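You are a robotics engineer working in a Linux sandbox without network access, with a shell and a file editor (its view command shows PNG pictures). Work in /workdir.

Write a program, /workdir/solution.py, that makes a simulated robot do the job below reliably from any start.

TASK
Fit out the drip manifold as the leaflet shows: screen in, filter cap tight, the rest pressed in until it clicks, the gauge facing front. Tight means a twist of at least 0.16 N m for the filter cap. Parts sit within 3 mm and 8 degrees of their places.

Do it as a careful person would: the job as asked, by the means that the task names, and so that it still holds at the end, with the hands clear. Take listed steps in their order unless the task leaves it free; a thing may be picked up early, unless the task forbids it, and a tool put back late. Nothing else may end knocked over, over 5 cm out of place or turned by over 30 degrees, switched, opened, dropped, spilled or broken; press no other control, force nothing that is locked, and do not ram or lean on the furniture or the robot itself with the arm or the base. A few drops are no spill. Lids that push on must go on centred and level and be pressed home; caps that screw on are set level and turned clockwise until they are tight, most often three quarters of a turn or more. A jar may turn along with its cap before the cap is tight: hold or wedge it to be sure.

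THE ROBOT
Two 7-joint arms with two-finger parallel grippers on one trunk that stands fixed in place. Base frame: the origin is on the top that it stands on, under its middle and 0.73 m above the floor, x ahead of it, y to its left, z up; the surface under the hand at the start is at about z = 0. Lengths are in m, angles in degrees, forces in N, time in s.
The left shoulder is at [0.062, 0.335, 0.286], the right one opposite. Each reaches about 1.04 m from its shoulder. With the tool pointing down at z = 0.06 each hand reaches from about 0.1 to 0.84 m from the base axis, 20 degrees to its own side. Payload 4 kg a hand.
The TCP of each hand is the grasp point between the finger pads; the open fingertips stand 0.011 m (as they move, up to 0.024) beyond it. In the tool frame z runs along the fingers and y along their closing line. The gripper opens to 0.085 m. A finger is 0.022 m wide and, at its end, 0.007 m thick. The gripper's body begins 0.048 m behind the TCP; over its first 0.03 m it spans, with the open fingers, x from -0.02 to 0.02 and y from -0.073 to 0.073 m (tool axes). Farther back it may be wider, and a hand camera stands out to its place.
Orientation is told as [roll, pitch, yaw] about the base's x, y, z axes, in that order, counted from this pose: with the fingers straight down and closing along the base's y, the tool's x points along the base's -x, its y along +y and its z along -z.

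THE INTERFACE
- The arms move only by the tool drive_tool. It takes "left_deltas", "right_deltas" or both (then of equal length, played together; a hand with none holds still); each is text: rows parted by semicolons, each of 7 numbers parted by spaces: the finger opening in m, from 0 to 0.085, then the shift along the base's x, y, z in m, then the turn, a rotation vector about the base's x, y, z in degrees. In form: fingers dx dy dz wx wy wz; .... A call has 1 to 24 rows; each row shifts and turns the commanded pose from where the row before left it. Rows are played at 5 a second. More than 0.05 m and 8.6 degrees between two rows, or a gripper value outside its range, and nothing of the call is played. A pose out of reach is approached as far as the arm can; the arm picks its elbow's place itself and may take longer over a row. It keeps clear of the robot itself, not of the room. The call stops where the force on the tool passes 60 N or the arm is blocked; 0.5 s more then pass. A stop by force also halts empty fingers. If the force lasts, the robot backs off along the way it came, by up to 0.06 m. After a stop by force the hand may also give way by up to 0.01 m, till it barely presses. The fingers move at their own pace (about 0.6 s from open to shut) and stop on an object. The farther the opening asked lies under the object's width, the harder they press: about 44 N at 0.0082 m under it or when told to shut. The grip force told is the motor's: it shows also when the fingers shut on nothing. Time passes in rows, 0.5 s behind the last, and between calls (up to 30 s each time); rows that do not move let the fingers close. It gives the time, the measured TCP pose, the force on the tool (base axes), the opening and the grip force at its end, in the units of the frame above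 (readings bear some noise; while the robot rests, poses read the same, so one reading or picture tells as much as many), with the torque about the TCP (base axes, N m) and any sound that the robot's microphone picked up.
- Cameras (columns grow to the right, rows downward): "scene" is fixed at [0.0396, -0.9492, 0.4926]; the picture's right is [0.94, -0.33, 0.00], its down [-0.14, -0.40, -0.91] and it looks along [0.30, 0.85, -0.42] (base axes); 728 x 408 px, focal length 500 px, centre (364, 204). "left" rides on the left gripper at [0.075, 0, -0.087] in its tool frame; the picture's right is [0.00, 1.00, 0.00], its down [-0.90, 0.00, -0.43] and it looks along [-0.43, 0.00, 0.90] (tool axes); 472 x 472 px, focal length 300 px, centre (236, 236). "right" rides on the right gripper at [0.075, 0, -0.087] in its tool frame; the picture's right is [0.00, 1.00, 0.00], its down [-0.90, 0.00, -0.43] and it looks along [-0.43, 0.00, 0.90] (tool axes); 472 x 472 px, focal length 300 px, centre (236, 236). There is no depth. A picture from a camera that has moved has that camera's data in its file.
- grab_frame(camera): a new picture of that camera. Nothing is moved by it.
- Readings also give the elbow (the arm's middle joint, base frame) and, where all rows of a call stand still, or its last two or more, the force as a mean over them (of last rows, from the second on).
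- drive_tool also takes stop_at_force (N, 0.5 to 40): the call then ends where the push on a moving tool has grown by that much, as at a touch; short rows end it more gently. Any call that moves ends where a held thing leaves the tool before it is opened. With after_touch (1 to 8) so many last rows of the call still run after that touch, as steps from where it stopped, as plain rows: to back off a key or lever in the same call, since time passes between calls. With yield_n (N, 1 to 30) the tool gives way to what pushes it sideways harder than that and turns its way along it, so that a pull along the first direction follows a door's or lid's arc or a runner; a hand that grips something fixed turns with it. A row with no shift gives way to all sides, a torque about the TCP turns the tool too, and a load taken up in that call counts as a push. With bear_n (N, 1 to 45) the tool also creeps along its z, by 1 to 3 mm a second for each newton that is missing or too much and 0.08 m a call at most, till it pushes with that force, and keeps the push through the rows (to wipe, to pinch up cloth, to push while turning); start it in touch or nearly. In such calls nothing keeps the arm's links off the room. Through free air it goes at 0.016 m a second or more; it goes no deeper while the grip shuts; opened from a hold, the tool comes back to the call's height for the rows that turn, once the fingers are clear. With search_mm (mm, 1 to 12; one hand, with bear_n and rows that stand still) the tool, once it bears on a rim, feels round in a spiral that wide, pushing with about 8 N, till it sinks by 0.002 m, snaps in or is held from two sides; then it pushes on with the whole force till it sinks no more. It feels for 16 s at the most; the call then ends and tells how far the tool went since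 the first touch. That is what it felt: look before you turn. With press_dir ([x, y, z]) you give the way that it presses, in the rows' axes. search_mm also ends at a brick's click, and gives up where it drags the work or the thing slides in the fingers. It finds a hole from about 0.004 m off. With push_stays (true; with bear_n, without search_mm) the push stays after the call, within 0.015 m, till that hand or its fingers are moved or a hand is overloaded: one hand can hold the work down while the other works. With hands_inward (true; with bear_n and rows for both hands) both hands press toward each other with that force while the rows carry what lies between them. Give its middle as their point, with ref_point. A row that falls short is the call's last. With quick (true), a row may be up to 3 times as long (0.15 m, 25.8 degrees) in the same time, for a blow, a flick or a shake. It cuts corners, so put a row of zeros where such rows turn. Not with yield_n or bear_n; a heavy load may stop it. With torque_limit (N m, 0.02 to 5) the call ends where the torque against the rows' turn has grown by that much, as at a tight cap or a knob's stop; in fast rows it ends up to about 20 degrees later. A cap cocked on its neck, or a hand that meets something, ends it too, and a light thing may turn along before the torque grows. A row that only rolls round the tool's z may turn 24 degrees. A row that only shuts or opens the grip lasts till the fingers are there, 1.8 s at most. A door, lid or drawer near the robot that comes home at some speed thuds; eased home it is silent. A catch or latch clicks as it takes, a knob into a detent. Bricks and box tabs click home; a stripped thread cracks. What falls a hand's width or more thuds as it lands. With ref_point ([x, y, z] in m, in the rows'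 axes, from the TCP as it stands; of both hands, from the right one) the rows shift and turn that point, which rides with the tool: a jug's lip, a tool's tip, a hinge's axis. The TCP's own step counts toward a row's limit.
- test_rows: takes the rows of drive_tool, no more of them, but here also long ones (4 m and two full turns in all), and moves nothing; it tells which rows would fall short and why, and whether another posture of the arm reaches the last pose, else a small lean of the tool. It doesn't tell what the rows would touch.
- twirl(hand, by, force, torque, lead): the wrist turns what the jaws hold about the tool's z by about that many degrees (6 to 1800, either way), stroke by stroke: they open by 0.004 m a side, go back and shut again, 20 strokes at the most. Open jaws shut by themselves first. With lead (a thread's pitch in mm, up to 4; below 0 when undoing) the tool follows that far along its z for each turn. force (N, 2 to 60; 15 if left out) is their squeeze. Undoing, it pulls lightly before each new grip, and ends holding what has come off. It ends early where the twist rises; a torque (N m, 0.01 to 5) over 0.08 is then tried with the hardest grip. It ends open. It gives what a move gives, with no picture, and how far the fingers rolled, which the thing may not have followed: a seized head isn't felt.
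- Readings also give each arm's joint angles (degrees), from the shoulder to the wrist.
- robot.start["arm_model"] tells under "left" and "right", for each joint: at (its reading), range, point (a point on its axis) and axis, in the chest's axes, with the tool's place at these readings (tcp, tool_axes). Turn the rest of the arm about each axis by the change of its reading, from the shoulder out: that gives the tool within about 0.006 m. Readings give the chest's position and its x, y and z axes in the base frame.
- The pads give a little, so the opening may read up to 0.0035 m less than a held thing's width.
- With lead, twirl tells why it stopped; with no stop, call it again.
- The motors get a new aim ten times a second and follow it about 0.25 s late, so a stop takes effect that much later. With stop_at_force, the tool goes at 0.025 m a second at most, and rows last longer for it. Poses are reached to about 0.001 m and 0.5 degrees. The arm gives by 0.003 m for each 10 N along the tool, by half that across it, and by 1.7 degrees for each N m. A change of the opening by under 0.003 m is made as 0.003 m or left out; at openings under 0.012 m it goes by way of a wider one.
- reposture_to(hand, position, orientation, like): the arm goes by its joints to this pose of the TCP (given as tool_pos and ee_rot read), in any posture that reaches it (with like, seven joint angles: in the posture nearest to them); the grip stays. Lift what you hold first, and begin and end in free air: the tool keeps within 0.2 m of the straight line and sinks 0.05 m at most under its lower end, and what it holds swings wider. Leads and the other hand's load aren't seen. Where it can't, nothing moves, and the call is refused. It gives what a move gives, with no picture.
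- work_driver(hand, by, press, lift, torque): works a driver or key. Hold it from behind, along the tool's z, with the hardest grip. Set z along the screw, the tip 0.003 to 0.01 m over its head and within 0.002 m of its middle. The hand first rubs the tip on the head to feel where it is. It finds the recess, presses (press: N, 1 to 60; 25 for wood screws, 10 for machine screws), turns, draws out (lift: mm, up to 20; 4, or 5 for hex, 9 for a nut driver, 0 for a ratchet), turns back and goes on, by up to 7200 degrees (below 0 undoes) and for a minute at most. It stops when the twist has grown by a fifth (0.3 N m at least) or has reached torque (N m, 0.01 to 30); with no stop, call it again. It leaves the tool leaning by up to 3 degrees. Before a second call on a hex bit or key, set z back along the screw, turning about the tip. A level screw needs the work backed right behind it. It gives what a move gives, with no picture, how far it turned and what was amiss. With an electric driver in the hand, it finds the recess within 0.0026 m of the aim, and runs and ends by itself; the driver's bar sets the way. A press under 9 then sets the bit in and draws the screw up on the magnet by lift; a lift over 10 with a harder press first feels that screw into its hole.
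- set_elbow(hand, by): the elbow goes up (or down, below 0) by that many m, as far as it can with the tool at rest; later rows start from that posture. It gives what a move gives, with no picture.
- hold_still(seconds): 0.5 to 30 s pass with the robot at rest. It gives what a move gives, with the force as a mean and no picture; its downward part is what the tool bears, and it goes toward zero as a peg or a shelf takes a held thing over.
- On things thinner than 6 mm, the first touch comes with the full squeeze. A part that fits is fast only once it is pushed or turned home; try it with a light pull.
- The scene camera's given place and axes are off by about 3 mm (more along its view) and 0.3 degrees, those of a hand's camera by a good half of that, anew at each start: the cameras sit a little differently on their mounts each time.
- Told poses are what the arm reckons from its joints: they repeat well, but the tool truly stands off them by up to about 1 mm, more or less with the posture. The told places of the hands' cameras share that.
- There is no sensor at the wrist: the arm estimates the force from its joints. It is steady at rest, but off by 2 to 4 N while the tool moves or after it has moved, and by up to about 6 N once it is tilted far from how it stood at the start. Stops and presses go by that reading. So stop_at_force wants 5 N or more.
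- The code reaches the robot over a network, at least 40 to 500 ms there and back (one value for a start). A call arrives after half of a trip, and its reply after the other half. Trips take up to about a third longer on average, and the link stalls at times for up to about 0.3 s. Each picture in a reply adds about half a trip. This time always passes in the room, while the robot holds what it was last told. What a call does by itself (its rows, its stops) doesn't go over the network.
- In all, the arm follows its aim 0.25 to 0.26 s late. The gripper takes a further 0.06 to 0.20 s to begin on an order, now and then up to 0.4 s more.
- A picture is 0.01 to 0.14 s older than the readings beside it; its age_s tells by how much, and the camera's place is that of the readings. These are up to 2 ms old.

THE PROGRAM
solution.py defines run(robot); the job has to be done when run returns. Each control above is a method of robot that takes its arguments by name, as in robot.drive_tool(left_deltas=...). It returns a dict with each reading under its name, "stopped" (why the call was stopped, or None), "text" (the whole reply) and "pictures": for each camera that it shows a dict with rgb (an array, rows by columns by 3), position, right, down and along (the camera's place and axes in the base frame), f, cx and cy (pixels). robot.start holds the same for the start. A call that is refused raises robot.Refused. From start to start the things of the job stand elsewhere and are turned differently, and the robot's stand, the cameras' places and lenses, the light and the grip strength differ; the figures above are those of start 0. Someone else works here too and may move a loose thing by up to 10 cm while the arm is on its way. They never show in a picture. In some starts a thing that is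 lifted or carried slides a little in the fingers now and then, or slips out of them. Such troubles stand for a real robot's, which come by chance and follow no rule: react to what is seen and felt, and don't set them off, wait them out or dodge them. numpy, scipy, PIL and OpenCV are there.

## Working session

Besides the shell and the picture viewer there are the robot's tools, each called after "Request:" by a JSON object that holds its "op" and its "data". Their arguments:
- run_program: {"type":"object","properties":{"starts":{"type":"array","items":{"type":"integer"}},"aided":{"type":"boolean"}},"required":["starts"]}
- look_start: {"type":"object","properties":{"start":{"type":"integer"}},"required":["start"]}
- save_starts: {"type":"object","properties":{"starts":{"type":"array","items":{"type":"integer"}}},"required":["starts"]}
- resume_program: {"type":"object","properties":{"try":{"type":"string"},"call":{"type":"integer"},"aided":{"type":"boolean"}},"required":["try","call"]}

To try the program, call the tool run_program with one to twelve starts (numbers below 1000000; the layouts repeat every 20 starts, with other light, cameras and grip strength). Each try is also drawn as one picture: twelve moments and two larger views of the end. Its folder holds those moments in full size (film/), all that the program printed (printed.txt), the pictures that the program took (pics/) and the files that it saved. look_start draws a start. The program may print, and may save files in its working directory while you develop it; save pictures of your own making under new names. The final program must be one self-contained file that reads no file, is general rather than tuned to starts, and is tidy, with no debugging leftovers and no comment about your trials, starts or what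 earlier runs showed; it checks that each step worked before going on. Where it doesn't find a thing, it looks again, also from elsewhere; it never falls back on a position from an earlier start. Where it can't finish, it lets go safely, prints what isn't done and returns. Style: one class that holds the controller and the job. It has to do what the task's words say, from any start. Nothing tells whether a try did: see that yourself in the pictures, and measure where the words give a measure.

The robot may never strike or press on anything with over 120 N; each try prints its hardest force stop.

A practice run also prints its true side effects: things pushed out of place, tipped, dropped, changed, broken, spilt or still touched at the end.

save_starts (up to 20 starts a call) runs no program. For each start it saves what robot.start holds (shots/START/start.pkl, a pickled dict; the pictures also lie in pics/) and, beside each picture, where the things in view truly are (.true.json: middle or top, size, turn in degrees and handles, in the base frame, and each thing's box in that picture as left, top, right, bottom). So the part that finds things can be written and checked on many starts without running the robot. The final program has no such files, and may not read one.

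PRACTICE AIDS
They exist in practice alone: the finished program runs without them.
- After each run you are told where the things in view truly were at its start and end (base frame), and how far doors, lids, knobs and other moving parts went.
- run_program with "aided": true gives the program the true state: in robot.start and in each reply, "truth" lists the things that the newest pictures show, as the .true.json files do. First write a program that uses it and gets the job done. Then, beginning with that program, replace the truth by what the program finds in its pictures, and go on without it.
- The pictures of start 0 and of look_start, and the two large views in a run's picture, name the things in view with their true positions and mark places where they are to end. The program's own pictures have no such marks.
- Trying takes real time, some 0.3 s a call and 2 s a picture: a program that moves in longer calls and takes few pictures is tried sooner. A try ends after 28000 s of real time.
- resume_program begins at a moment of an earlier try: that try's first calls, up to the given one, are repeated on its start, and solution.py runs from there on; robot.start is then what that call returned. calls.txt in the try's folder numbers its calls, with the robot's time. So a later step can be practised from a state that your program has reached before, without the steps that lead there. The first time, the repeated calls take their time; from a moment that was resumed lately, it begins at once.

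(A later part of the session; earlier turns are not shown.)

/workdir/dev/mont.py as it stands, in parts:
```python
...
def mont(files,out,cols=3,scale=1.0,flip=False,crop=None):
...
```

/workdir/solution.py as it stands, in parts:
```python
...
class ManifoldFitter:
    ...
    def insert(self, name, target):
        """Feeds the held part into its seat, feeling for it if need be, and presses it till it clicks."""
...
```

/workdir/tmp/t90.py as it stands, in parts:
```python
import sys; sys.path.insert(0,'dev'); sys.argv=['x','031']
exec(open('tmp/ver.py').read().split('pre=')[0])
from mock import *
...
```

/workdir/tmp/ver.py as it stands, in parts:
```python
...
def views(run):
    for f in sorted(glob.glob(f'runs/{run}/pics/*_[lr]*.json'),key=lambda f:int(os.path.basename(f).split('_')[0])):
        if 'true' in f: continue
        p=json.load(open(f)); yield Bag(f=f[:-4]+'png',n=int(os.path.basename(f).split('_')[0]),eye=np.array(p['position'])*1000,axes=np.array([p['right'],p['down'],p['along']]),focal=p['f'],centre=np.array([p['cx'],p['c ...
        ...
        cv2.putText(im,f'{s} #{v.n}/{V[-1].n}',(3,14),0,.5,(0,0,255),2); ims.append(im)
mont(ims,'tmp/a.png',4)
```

Request:
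{"op": "run_program", "data": {"starts": [310,340,341,342,343,344,345,346,347,348,349]}}

```text
start 310: the program ran to its end; ended at 934 s after 462 calls; force stops 0; side effects: none; picture: runs/033_start310/film.png
truly, at the start (base frame, m): drip manifold middle [0.275, 0.13, 0.043], turned -90.0 degrees; filter screen middle [0.363, 0.503, 0.04], turned -163.0 degrees; filter cap middle [0.225, 0.485, 0.025], turned -157.0 degrees; valve handle middle [0.178, 0.366, 0.017], turned -134.0 degrees; pressure gauge middle [0.345, 0.39, 0.045], turned -90.0 degrees; blue dripper middle [0.269, -0.204, 0.018], turned -40.0 degrees; black stopper middle [0.396, -0.095, 0.017], turned 108.0 degrees; yellow dripper middle [0.225, -0.219, 0.03], turned -90.0 degrees; yellow dripper middle [0.392, -0.165, 0.018], turned 86.0 degrees; blue dripper middle [0.261, -0.122, 0.018], turned -9.0 degrees; green dripper middle [0.41, -0.239, 0.018], turned 110.0 degrees; black stopper middle [0.167, 0.085, 0.017], turned -56.0 degrees; manifold leaflet middle [0.598, 0.13, 0.138], turned -90.0 degrees; manifold work board middle [0.325, 0.13, 0.012], turned -90.0 degrees
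truly, at the end (base frame, m): drip manifold middle [0.275, 0.13, 0.043], turned -90.0 degrees; filter cap middle [0.275, 0.208, 0.083], turned 74.0 degrees; valve handle middle [0.275, 0.27, 0.073], turned 90.0 degrees; pressure gauge middle [0.275, 0.142, 0.088], turned -90.0 degrees; blue dripper middle [0.24, 0.068, 0.074], turned -93.0 degrees; green dripper middle [0.31, -0.008, 0.074], turned 45.0 degrees; black stopper middle [0.24, -0.008, 0.07], turned 90.0 degrees; yellow dripper middle [0.31, 0.068, 0.074], turned 39.0 degrees; yellow dripper middle [0.24, -0.046, 0.074], turned 30.0 degrees; blue dripper middle [0.31, 0.03, 0.074], turned -45.0 degrees; green dripper middle [0.24, 0.03, 0.074], turned -106.0 degrees; black stopper middle [0.31, -0.046, 0.07], turned -44.0 degrees; manifold leaflet middle [0.598, 0.13, 0.138], turned -90.0 degrees; manifold work board middle [0.325, 0.13, 0.012], turned -90.0 degrees; blue cloth middle [0.239, -0.389, 0.017], its own corners [[0.225, -0.384, 0.001], [0.292, -0.405, 0.001], [0.356, -0.356, 0.001], [0.164, -0.334, 0.001]], 28% lying open
Setback: the green slipped out of the fingers.
The manifold is fitted out.

start 340: the program ran to its end; ended at 1142 s after 507 calls; force stops 0; side effects: none; picture: runs/033_start340/film.png
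truly, at the start (base frame, m): drip manifold middle [0.325, -0.07, 0.043], turned -90.0 degrees; filter screen middle [0.395, 0.28, 0.04], turned -90.0 degrees; filter cap middle [0.285, 0.28, 0.025], turned -90.0 degrees; valve handle middle [0.187, 0.251, 0.009], turned 144.0 degrees; pressure gauge middle [0.405, 0.236, 0.018], turned -118.0 degrees; blue dripper middle [0.318, -0.391, 0.019], turned -40.0 degrees; green dripper middle [0.188, -0.249, 0.009], turned -139.0 degrees; black stopper middle [0.45, -0.308, 0.017], turned 8.0 degrees; yellow dripper middle [0.314, -0.328, 0.019], turned 179.0 degrees; yellow dripper middle [0.404, -0.309, 0.019], turned 64.0 degrees; blue dripper middle [0.239, -0.474, 0.019], turned -146.0 degrees; green dripper middle [0.471, -0.357, 0.019], turned -78.0 degrees; manifold leaflet middle [0.654, -0.094, 0.138], turned -91.0 degrees; blue cloth middle [0.289, -0.589, 0.017], its own corners [[0.275, -0.584, 0.001], [0.342, -0.605, 0.001], [0.406, -0.556, 0.001], [0.214, -0.534, 0.001]], 28% lying open; manifold work board middle [0.375, -0.07, 0.012], turned -90.0 degrees
truly, at the end (base frame, m): drip manifold middle [0.325, -0.07, 0.043], turned -90.0 degrees; filter cap middle [0.325, 0.008, 0.083], turned 138.0 degrees; valve handle middle [0.325, 0.07, 0.073], turned -90.0 degrees; pressure gauge middle [0.325, -0.058, 0.088], turned -90.0 degrees; blue dripper middle [0.29, -0.132, 0.074], turned 103.0 degrees; green dripper middle [0.29, -0.17, 0.074], turned 60.0 degrees; black stopper middle [0.29, -0.208, 0.07], turned 28.0 degrees; yellow dripper middle [0.36, -0.132, 0.074], turned 120.0 degrees; yellow dripper middle [0.29, -0.246, 0.074], turned -179.0 degrees; blue dripper middle [0.36, -0.17, 0.074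], turned -74.0 degrees; green dripper middle [0.36, -0.208, 0.074], turned 77.0 degrees; black stopper middle [0.36, -0.246, 0.07], turned -179.0 degrees; manifold work board middle [0.375, -0.07, 0.012], turned -90.0 degrees; manifold leaflet middle [0.654, -0.094, 0.138], turned -91.0 degrees
The manifold is fitted out.

start 341: the program ran to its end; ended at 896 s after 411 calls; force stops 1, the hardest at 60 N; side effects: none; picture: runs/033_start341/film.png
truly, at the start (base frame, m): drip manifold middle [0.325, -0.07, 0.043], turned -90.0 degrees; filter cap middle [0.271, 0.296, 0.025], turned 96.0 degrees; valve handle middle [0.214, 0.191, 0.017], turned -77.0 degrees; pressure gauge middle [0.395, 0.19, 0.045], turned -90.0 degrees; blue dripper middle [0.319, -0.365, 0.019], turned -65.0 degrees; green dripper middle [0.219, -0.142, 0.018], turned 103.0 degrees; black stopper middle [0.485, -0.352, 0.017], turned -29.0 degrees; yellow dripper middle [0.275, -0.419, 0.03], turned -90.0 degrees; yellow dripper middle [0.398, -0.431, 0.018], turned -15.0 degrees; blue dripper middle [0.195, -0.463, 0.01], turned 94.0 degrees; green dripper middle [0.431, -0.274, 0.018], turned 41.0 degrees; black stopper middle [0.275, -0.372, 0.026], turned -90.0 degrees; manifold leaflet middle [0.648, -0.07, 0.138], turned -90.0 degrees; blue cloth middle [0.289, -0.589, 0.017], its own corners [[0.275, -0.584, 0.001], [0.342, -0.605, 0.001], [0.406, -0.556, 0.001], [0.214, -0.534, 0.001]], 28% lying open; manifold work board middle [0.375, -0.07, 0.012], turned -90.0 degrees
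truly, at the end (base frame, m): drip manifold middle [0.325, -0.07, 0.043], turned -90.0 degrees; filter cap middle [0.325, 0.008, 0.083], turned -179.0 degrees; valve handle middle [0.325, 0.07, 0.073], turned -90.0 degrees; pressure gauge middle [0.325, -0.058, 0.088], turned -90.0 degrees; blue dripper middle [0.29, -0.132, 0.074], turned 105.0 degrees; green dripper middle [0.36, -0.208, 0.074], turned -44.0 degrees; black stopper middle [0.29, -0.208, 0.07], turned 151.0 degrees; yellow dripper middle [0.36, -0.132, 0.074], turned 73.0 degrees; yellow dripper middle [0.29, -0.246, 0.074], turned -75.0 degrees; blue dripper middle [0.36, -0.17, 0.074], turned 45.0 degrees; green dripper middle [0.29, -0.17, 0.074], turned -45.0 degrees; black stopper middle [0.36, -0.246, 0.07], turned -125.0 degrees; manifold work board middle [0.375, -0.07, 0.012], turned -90.0 degrees; manifold leaflet middle [0.648, -0.07, 0.138], turned -90.0 degrees
The manifold is fitted out.

start 342: the program ran to its end; ended at 977 s after 479 calls; force stops 0; side effects: none; picture: runs/033_start342/film.png
truly, at the start (base frame, m): drip manifold middle [0.325, 0.03, 0.043], turned -90.0 degrees; filter screen middle [0.395, 0.38, 0.04], turned -90.0 degrees; filter cap middle [0.267, 0.385, 0.025], turned 12.0 degrees; valve handle middle [0.19, 0.298, 0.008], turned -87.0 degrees; pressure gauge middle [0.395, 0.29, 0.045], turned -90.0 degrees; blue dripper middle [0.317, -0.216, 0.019], turned 41.0 degrees; green dripper middle [0.187, -0.058, 0.01], turned 139.0 degrees; black stopper middle [0.442, -0.258, 0.017], turned 89.0 degrees; yellow dripper middle [0.235, -0.052, 0.019], turned 31.0 degrees; yellow dripper middle [0.405, -0.369, 0.019], turned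 -10.0 degrees; blue dripper middle [0.214, -0.379, 0.019], turned -93.0 degrees; green dripper middle [0.438, -0.218, 0.019], turned 16.0 degrees; black stopper middle [0.314, -0.292, 0.017], turned 69.0 degrees; manifold leaflet middle [0.648, 0.03, 0.138], turned -90.0 degrees; manifold work board middle [0.375, 0.03, 0.012], turned -90.0 degrees; blue cloth middle [0.289, -0.489, 0.017], its own corners [[0.275, -0.484, 0.001], [0.342, -0.505, 0.001], [0.406, -0.456, 0.001], [0.214, -0.434, 0.001]], 28% lying open
truly, at the end (base frame, m): drip manifold middle [0.325, 0.03, 0.043], turned -90.0 degrees; filter cap middle [0.325, 0.108, 0.083], turned 44.0 degrees; valve handle middle [0.325, 0.17, 0.073], turned 90.0 degrees; pressure gauge middle [0.325, 0.042, 0.088], turned -90.0 degrees; blue dripper middle [0.29, -0.032, 0.074], turned -151.0 degrees; green dripper middle [0.36, -0.108, 0.074], turned -75.0 degrees; black stopper middle [0.29, -0.108, 0.07], turned 14.0 degrees; yellow dripper middle [0.36, -0.032, 0.074], turned 135.0 degrees; yellow dripper middle [0.29, -0.146, 0.074], turned 45.0 degrees; blue dripper middle [0.36, -0.07, 0.074], turned 148.0 degrees; green dripper middle [0.29, -0.07, 0.074], turned 167.0 degrees; black stopper middle [0.36, -0.146, 0.07], turned -15.0 degrees; manifold work board middle [0.375, 0.03, 0.012], turned -90.0 degrees; manifold leaflet middle [0.648, 0.03, 0.138], turned -90.0 degrees
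Setback: the blue was no longer where it had been seen.
The manifold is fitted out.

start 343: the program ran to its end; ended at 960 s after 482 calls; force stops 0; side effects: none; picture: runs/033_start343/film.png
truly, at the start (base frame, m): drip manifold middle [0.311, 0.011, 0.041], turned 23.0 degrees; filter screen middle [0.407, 0.278, 0.04], turned 149.0 degrees; filter cap middle [0.285, 0.28, 0.025], turned -90.0 degrees; pressure gauge middle [0.395, 0.19, 0.045], turned -90.0 degrees; blue dripper middle [0.397, -0.289, 0.019], turned 34.0 degrees; green dripper middle [0.214, -0.217, 0.019], turned -133.0 degrees; black stopper middle [0.382, -0.326, 0.017], turned -174.0 degrees; yellow dripper middle [0.307, -0.406, 0.019], turned -157.0 degrees; yellow dripper middle [0.345, -0.275, 0.019], turned 86.0 degrees; blue dripper middle [0.249, -0.174, 0.019], turned -156.0 degrees; green dripper middle [0.486, -0.313, 0.019], turned 163.0 degrees; black stopper middle [0.292, -0.222, 0.017], turned 147.0 degrees; manifold leaflet middle [0.652, -0.045, 0.138], turned -90.0 degrees; manifold work board middle [0.375, -0.07, 0.012], turned -90.0 degrees
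truly, at the end (base frame, m): drip manifold middle [0.311, 0.011, 0.041], turned 23.0 degrees; filter cap middle [0.239, -0.02, 0.081], turned -138.0 degrees; valve handle middle [0.182, -0.044, 0.07], turned -157.0 degrees; pressure gauge middle [0.3, 0.006, 0.086], turned 23.0 degrees; blue dripper middle [0.381, 0.003, 0.073], turned 127.0 degrees; green dripper middle [0.424, 0.097, 0.074], turned 98.0 degrees; black stopper middle [0.452, 0.032, 0.07], turned -66.0 degrees; yellow dripper middle [0.354, 0.067, 0.073], turned -67.0 degrees; yellow dripper middle [0.486, 0.047, 0.075], turned 172.0 degrees; blue dripper middle [0.389, 0.082, 0.073], turned 143.0 degrees; green dripper middle [0.416, 0.017, 0.074], turned -158.0 degrees; black stopper middle [0.459, 0.111, 0.07], turned 67.0 degrees; blue cloth middle [0.289, -0.589, 0.017], its own corners [[0.275, -0.584, 0.001], [0.342, -0.605, 0.001], [0.406, -0.556, 0.001], [0.214, -0.534, 0.001]], 28% lying open; manifold work board middle [0.375, -0.07, 0.012], turned -90.0 degrees; manifold leaflet middle [0.652, -0.045, 0.138], turned -90.0 degrees
The manifold is fitted out.

start 344: the program ran to its end; ended at 1003 s after 468 calls; force stops 0; side effects: none; picture: runs/033_start344/film.png
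truly, at the start (base frame, m): drip manifold middle [0.275, 0.03, 0.043], turned -90.0 degrees; filter screen middle [0.354, 0.36, 0.04], turned -100.0 degrees; filter cap middle [0.245, 0.363, 0.025], turned -114.0 degrees; valve handle middle [0.169, 0.254, 0.017], turned -143.0 degrees; pressure gauge middle [0.345, 0.29, 0.045], turned -90.0 degrees; blue dripper middle [0.407, -0.253, 0.019], turned 55.0 degrees; green dripper middle [0.129, -0.144, 0.01], turned -164.0 degrees; black stopper middle [0.374, -0.298, 0.017], turned 0.0 degrees; yellow dripper middle [0.254, -0.315, 0.019], turned 54.0 degrees; yellow dripper middle [0.383, -0.193, 0.019], turned 30.0 degrees; blue dripper middle [0.126, -0.091, 0.01], turned -28.0 degrees; green dripper middle [0.364, -0.363, 0.019], turned 19.0 degrees; black stopper middle [0.166, -0.003, 0.017], turned 57.0 degrees; manifold leaflet middle [0.608, 0.031, 0.138], turned -90.0 degrees; manifold work board middle [0.325, 0.03, 0.012], turned -90.0 degrees
truly, at the end (base frame, m): drip manifold middle [0.275, 0.03, 0.043], turned -90.0 degrees; filter cap middle [0.275, 0.108, 0.083], turned 172.0 degrees; valve handle middle [0.275, 0.17, 0.073], turned -90.0 degrees; pressure gauge middle [0.275, 0.042, 0.088], turned -90.0 degrees; blue dripper middle [0.24, -0.032, 0.074], turned 40.0 degrees; green dripper middle [0.31, -0.108, 0.074], turned 30.0 degrees; black stopper middle [0.31, -0.146, 0.07], turned 29.0 degrees; yellow dripper middle [0.24, -0.146, 0.074], turned -73.0 degrees; yellow dripper middle [0.31, -0.032, 0.074], turned 148.0 degrees; blue dripper middle [0.31, -0.07, 0.074], turned -60.0 degrees; green dripper middle [0.24, -0.07, 0.074], turned -76.0 degrees; black stopper middle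 [0.24, -0.108, 0.07], turned -1.0 degrees; manifold work board middle [0.325, 0.03, 0.012], turned -90.0 degrees; blue cloth middle [0.239, -0.489, 0.017], its own corners [[0.225, -0.484, 0.001], [0.292, -0.505, 0.001], [0.356, -0.456, 0.001], [0.164, -0.434, 0.001]], 28% lying open; manifold leaflet middle [0.608, 0.031, 0.138], turned -90.0 degrees
Setback: the blue was no longer where it had been seen.
Setback: the yellow slipped out of the fingers.
The manifold is fitted out.

start 345: the program ran to its end; ended at 1177 s after 577 calls; force stops 0; side effects: none; picture: runs/033_start345/film.png
truly, at the start (base frame, m): drip manifold middle [0.325, -0.07, 0.043], turned -90.0 degrees; filter screen middle [0.395, 0.28, 0.04], turned -90.0 degrees; filter cap middle [0.268, 0.281, 0.025], turned 127.0 degrees; pressure gauge middle [0.373, 0.238, 0.018], turned 138.0 degrees; blue dripper middle [0.425, -0.448, 0.019], turned -55.0 degrees; green dripper middle [0.196, -0.187, 0.011], turned 101.0 degrees; black stopper middle [0.477, -0.342, 0.017], turned -104.0 degrees; yellow dripper middle [0.166, -0.251, 0.009], turned 141.0 degrees; yellow dripper middle [0.465, -0.398, 0.019], turned -166.0 degrees; blue dripper middle [0.304, -0.365, 0.019], turned -93.0 degrees; green dripper middle [0.425, -0.34, 0.019], turned -28.0 degrees; black stopper middle [0.303, -0.418, 0.017], turned -100.0 degrees; manifold leaflet middle [0.648, -0.07, 0.138], turned -90.0 degrees; manifold work board middle [0.375, -0.07, 0.012], turned -90.0 degrees; blue cloth middle [0.289, -0.589, 0.017], its own corners [[0.275, -0.584, 0.001], [0.342, -0.605, 0.001], [0.406, -0.556, 0.001], [0.214, -0.534, 0.001]], 28% lying open
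truly, at the end (base frame, m): drip manifold middle [0.325, -0.07, 0.043], turned -90.0 degrees; filter cap middle [0.325, 0.008, 0.083], turned 94.0 degrees; valve handle middle [0.325, 0.07, 0.073], turned -90.0 degrees; pressure gauge middle [0.325, -0.058, 0.088], turned -91.0 degrees; blue dripper middle [0.36, -0.17, 0.074], turned -136.0 degrees; green dripper middle [0.36, -0.208, 0.074], turned 15.0 degrees; black stopper middle [0.36, -0.246, 0.07], turned -45.0 degrees; yellow dripper middle [0.36, -0.132, 0.074], turned 135.0 degrees; yellow dripper middle [0.29, -0.246, 0.074], turned 30.0 degrees; blue dripper middle [0.29, -0.132, 0.074], turned -45.0 degrees; green dripper middle [0.29, -0.17, 0.074], turned -134.0 degrees; black stopper middle [0.29, -0.208, 0.07], turned -60.0 degrees; manifold work board middle [0.375, -0.07, 0.012], turned -90.0 degrees; manifold leaflet middle [0.648, -0.07, 0.138], turned -90.0 degrees
Setback: the cap slipped out of the fingers.
Setback: the gauge was no longer where it had been seen.
Setback: the gauge slipped out of the fingers.
The manifold is fitted out.

start 346: the program ran to its end; ended at 856 s after 412 calls; force stops 0; side effects: none; picture: runs/033_start346/film.png
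truly, at the start (base frame, m): drip manifold middle [0.325, 0.13, 0.043], turned -90.0 degrees; filter screen middle [0.382, 0.467, 0.04], turned -179.0 degrees; filter cap middle [0.285, 0.48, 0.025], turned -90.0 degrees; valve handle middle [0.234, 0.341, 0.017], turned 79.0 degrees; pressure gauge middle [0.395, 0.39, 0.045], turned -90.0 degrees; blue dripper middle [0.391, -0.131, 0.018], turned 45.0 degrees; green dripper middle [0.225, 0.096, 0.018], turned 70.0 degrees; black stopper middle [0.414, -0.19, 0.017], turned 40.0 degrees; yellow dripper middle [0.179, -0.012, 0.01], turned -176.0 degrees; yellow dripper middle [0.422, -0.264, 0.019], turned 168.0 degrees; blue dripper middle [0.228, -0.055, 0.018], turned 1.0 degrees; green dripper middle [0.48, -0.148, 0.018], turned 37.0 degrees; black stopper middle [0.229, -0.002, 0.017], turned -36.0 degrees; manifold leaflet middle [0.654, 0.123, 0.138], turned -90.0 degrees; manifold work board middle [0.375, 0.13, 0.012], turned -90.0 degrees; blue cloth middle [0.289, -0.389, 0.017], its own corners [[0.275, -0.384, 0.001], [0.342, -0.405, 0.001], [0.406, -0.356, 0.001], [0.214, -0.334, 0.001]], 28% lying open
truly, at the end (base frame, m): drip manifold middle [0.325, 0.13, 0.043], turned -90.0 degrees; filter cap middle [0.326, 0.208, 0.083], turned -18.0 degrees; valve handle middle [0.326, 0.27, 0.073], turned -90.0 degrees; pressure gauge middle [0.325, 0.142, 0.088], turned -90.0 degrees; blue dripper middle [0.36, 0.03, 0.074], turned -45.0 degrees; green dripper middle [0.36, -0.008, 0.074], turned -44.0 degrees; black stopper middle [0.36, -0.046, 0.07], turned 1.0 degrees; yellow dripper middle [0.36, 0.068, 0.074], turned 14.0 degrees; yellow dripper middle [0.29, -0.046, 0.074], turned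 -122.0 degrees; blue dripper middle [0.29, 0.068, 0.074], turned 0.0 degrees; green dripper middle [0.29, 0.03, 0.074], turned -31.0 degrees; black stopper middle [0.29, -0.008, 0.07], turned -29.0 degrees; manifold work board middle [0.375, 0.13, 0.012], turned -90.0 degrees; manifold leaflet middle [0.654, 0.123, 0.138], turned -90.0 degrees; blue cloth middle [0.289, -0.389, 0.017], its own corners [[0.275, -0.384, 0.001], [0.342, -0.405, 0.001], [0.406, -0.356, 0.001], [0.214, -0.334, 0.001]], 28% lying open
Setback: the cap was no longer where it had been seen.
The manifold is fitted out.

start 347: the program ran to its end; ended at 939 s after 461 calls; force stops 0; side effects: none; picture: runs/033_start347/film.png
truly, at the start (base frame, m): drip manifold middle [0.332, 0.045, 0.041], turned 5.0 degrees; filter screen middle [0.395, 0.28, 0.04], turned -90.0 degrees; filter cap middle [0.285, 0.28, 0.025], turned -90.0 degrees; pressure gauge middle [0.395, 0.19, 0.045], turned -90.0 degrees; blue dripper middle [0.404, -0.444, 0.018], turned -110.0 degrees; green dripper middle [0.176, -0.27, 0.01], turned 103.0 degrees; black stopper middle [0.414, -0.398, 0.017], turned -130.0 degrees; yellow dripper middle [0.212, -0.149, 0.018], turned 93.0 degrees; yellow dripper middle [0.468, -0.279, 0.018], turned -179.0 degrees; blue dripper middle [0.31, -0.462, 0.018], turned 154.0 degrees; green dripper middle [0.444, -0.474, 0.018], turned 81.0 degrees; black stopper middle [0.212, -0.2, 0.017], turned 146.0 degrees; manifold leaflet middle [0.659, -0.069, 0.138], turned -90.0 degrees; manifold work board middle [0.375, -0.07, 0.012], turned -90.0 degrees; blue cloth middle [0.289, -0.589, 0.017], its own corners [[0.275, -0.584, 0.001], [0.342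, -0.605, 0.001], [0.406, -0.556, 0.001], [0.214, -0.534, 0.001]], 28% lying open
truly, at the end (base frame, m): drip manifold middle [0.332, 0.045, 0.041], turned 5.0 degrees; filter cap middle [0.254, 0.037, 0.081], turned 159.0 degrees; valve handle middle [0.193, 0.031, 0.07], turned -175.0 degrees; pressure gauge middle [0.32, 0.043, 0.086], turned 6.0 degrees; blue dripper middle [0.428, 0.089, 0.074], turned -41.0 degrees; green dripper middle [0.466, 0.093, 0.074], turned -100.0 degrees; black stopper middle [0.504, 0.096, 0.07], turned -38.0 degrees; yellow dripper middle [0.391, 0.085, 0.073], turned 20.0 degrees; yellow dripper middle [0.511, 0.026, 0.074], turned -55.0 degrees; blue dripper middle [0.397, 0.016, 0.073], turned -71.0 degrees; green dripper middle [0.435, 0.019, 0.074], turned -39.0 degrees; black stopper middle [0.473, 0.023, 0.069], turned -40.0 degrees; manifold work board middle [0.375, -0.07, 0.012], turned -90.0 degrees; manifold leaflet middle [0.659, -0.069, 0.138], turned -90.0 degrees
The manifold is fitted out.

start 348: the program ran to its end; ended at 903 s after 424 calls; force stops 0; side effects: none; picture: runs/033_start348/film.png
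truly, at the start (base frame, m): drip manifold middle [0.325, -0.02, 0.043], turned -90.0 degrees; filter screen middle [0.395, 0.33, 0.04], turned -90.0 degrees; filter cap middle [0.297, 0.341, 0.025], turned -2.0 degrees; valve handle middle [0.214, 0.287, 0.017], turned -53.0 degrees; pressure gauge middle [0.395, 0.24, 0.045], turned -90.0 degrees; blue dripper middle [0.32, -0.381, 0.019], turned -43.0 degrees; green dripper middle [0.178, -0.167, 0.01], turned 41.0 degrees; black stopper middle [0.457, -0.241, 0.017], turned 77.0 degrees; yellow dripper middle [0.275, -0.369, 0.03], turned -90.0 degrees; yellow dripper middle [0.419, -0.229, 0.019], turned -16.0 degrees; blue dripper middle [0.275, -0.416, 0.03], turned -90.0 degrees; green dripper middle [0.414, -0.361, 0.019], turned 47.0 degrees; black stopper middle [0.231, -0.118, 0.017], turned -60.0 degrees; manifold work board middle [0.375, -0.02, 0.012], turned -90.0 degrees; blue cloth middle [0.289, -0.539, 0.017], its own corners [[0.275, -0.534, 0.001], [0.342, -0.555, 0.001], [0.406, -0.506, 0.001], [0.214, -0.484, 0.001]], 28% lying open; manifold leaflet middle [0.648, -0.02, 0.138], turned -90.0 degrees
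truly, at the end (base frame, m): drip manifold middle [0.325, -0.021, 0.043], turned -90.0 degrees; filter cap middle [0.325, 0.057, 0.083], turned -58.0 degrees; valve handle middle [0.325, 0.119, 0.073], turned -90.0 degrees; pressure gauge middle [0.325, -0.009, 0.088], turned -90.0 degrees; blue dripper middle [0.29, -0.083, 0.074], turned 120.0 degrees; green dripper middle [0.36, -0.159, 0.074], turned 16.0 degrees; black stopper middle [0.36, -0.197, 0.07], turned -177.0 degrees; yellow dripper middle [0.36, -0.083, 0.074], turned -33.0 degrees; yellow dripper middle [0.29, -0.197, 0.074], turned 45.0 degrees; blue dripper middle [0.36, -0.121, 0.074], turned -20.0 degrees; green dripper middle [0.29, -0.121, 0.074], turned -60.0 degrees; black stopper middle [0.29, -0.159, 0.07], turned -15.0 degrees; manifold work board middle [0.375, -0.02, 0.012], turned -90.0 degrees; manifold leaflet middle [0.648, -0.02, 0.138], turned -90.0 degrees
The manifold is fitted out.

start 349: the program ran to its end; ended at 888 s after 430 calls; force stops 0; side effects: none; picture: runs/033_start349/film.png
truly, at the start (base frame, m): drip manifold middle [0.321, 0.046, 0.041], turned 11.0 degrees; filter screen middle [0.415, 0.399, 0.04], turned 167.0 degrees; filter cap middle [0.285, 0.38, 0.025], turned -90.0 degrees; valve handle middle [0.234, 0.298, 0.017], turned 65.0 degrees; pressure gauge middle [0.395, 0.29, 0.045], turned -90.0 degrees; blue dripper middle [0.46, -0.317, 0.019], turned 117.0 degrees; green dripper middle [0.315, -0.377, 0.019], turned 112.0 degrees; black stopper middle [0.385, -0.323, 0.017], turned 116.0 degrees; yellow dripper middle [0.166, -0.121, 0.009], turned 176.0 degrees; yellow dripper middle [0.42, -0.338, 0.019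], turned 153.0 degrees; blue dripper middle [0.304, -0.311, 0.019], turned -178.0 degrees; green dripper middle [0.342, -0.176, 0.019], turned -162.0 degrees; black stopper middle [0.182, -0.376, 0.008], turned 100.0 degrees; manifold leaflet middle [0.659, 0.036, 0.138], turned -90.0 degrees; manifold work board middle [0.375, 0.03, 0.012], turned -90.0 degrees; blue cloth middle [0.289, -0.489, 0.017], its own corners [[0.275, -0.484, 0.001], [0.342, -0.505, 0.001], [0.406, -0.456, 0.001], [0.214, -0.434, 0.001]], 28% lying open
truly, at the end (base frame, m): drip manifold middle [0.321, 0.046, 0.041], turned 11.0 degrees; filter cap middle [0.244, 0.032, 0.081], turned -121.0 degrees; valve handle middle [0.183, 0.02, 0.07], turned -169.0 degrees; pressure gauge middle [0.308, 0.044, 0.086], turned 11.0 degrees; blue dripper middle [0.412, 0.099, 0.073], turned 176.0 degrees; green dripper middle [0.425, 0.03, 0.074], turned -137.0 degrees; black stopper middle [0.462, 0.038, 0.07], turned -47.0 degrees; yellow dripper middle [0.375, 0.092, 0.073], turned -124.0 degrees; yellow dripper middle [0.5, 0.045, 0.074], turned 161.0 degrees; blue dripper middle [0.388, 0.023, 0.073], turned -155.0 degrees; green dripper middle [0.449, 0.106, 0.074], turned -64.0 degrees; black stopper middle [0.487, 0.113, 0.07], turned -64.0 degrees; manifold work board middle [0.375, 0.03, 0.012], turned -90.0 degrees; manifold leaflet middle [0.659, 0.036, 0.138], turned -90.0 degrees
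The manifold is fitted out.
```

```bash
cd /workdir; cmp solution.py tmp/solution_v3.py && echo same; python3 - <<'E'
import sys; sys.path.insert(0,'dev'); sys.argv=['x','031']
exec(open('tmp/ver.py').read().split('pre=')[0])
ims=[]
for s in [310]+list(range(340,350)):
    v=list(views(f'033_start{s}'))[-1]; im=cv2.imread(v.f); im=cv2.resize(im[110:360,10:462],None,fx=1.1,fy=1.1,interpolation=cv2.INTER_CUBIC)
    cv2.putText(im,f'{s}',(3,16),0,.6,(0,0,255),2); ims.append(im)
mont(ims,'tmp/a.png',3)
E
grep -v -E "^[0-9]+ [0-9.]+ s (drive_tool|grab_frame|set_elbow|twirl)$" runs/033_start341/calls.txt | head; ls runs/033_start341; wc -l runs/033_start341/calls.txt
```

```text
same
calls.txt
film
film.png
pics
printed.txt
solution.py
411 runs/033_start341/calls.txt
```

View /workdir/tmp/a.png

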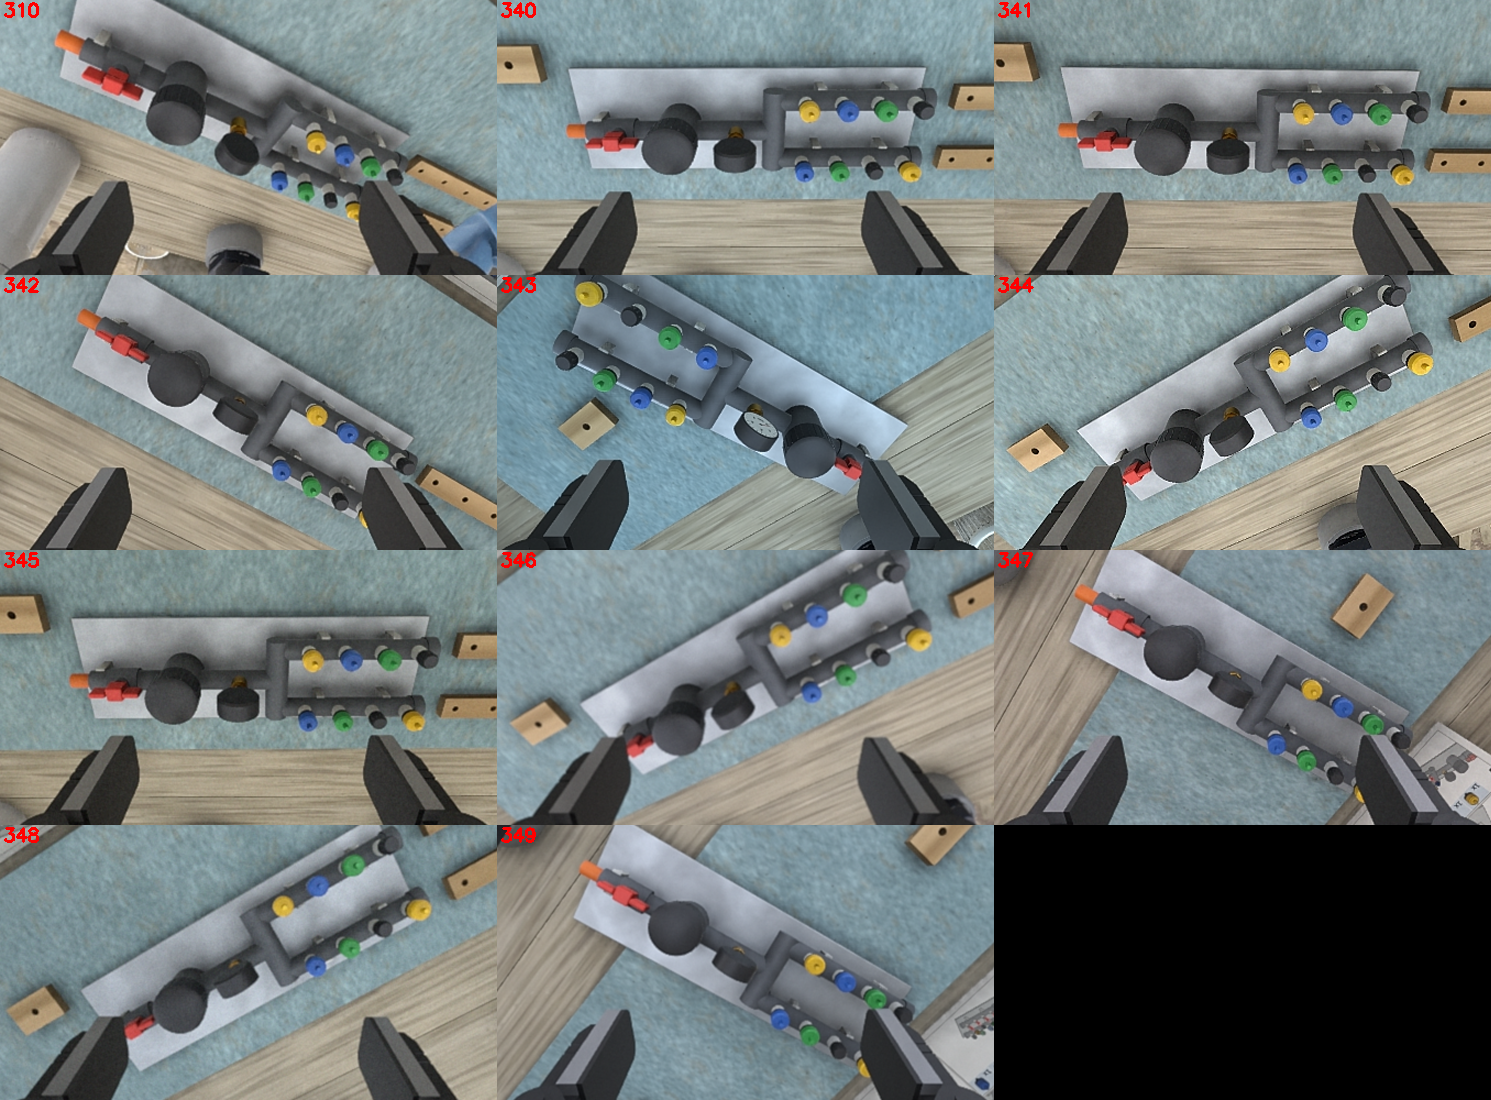

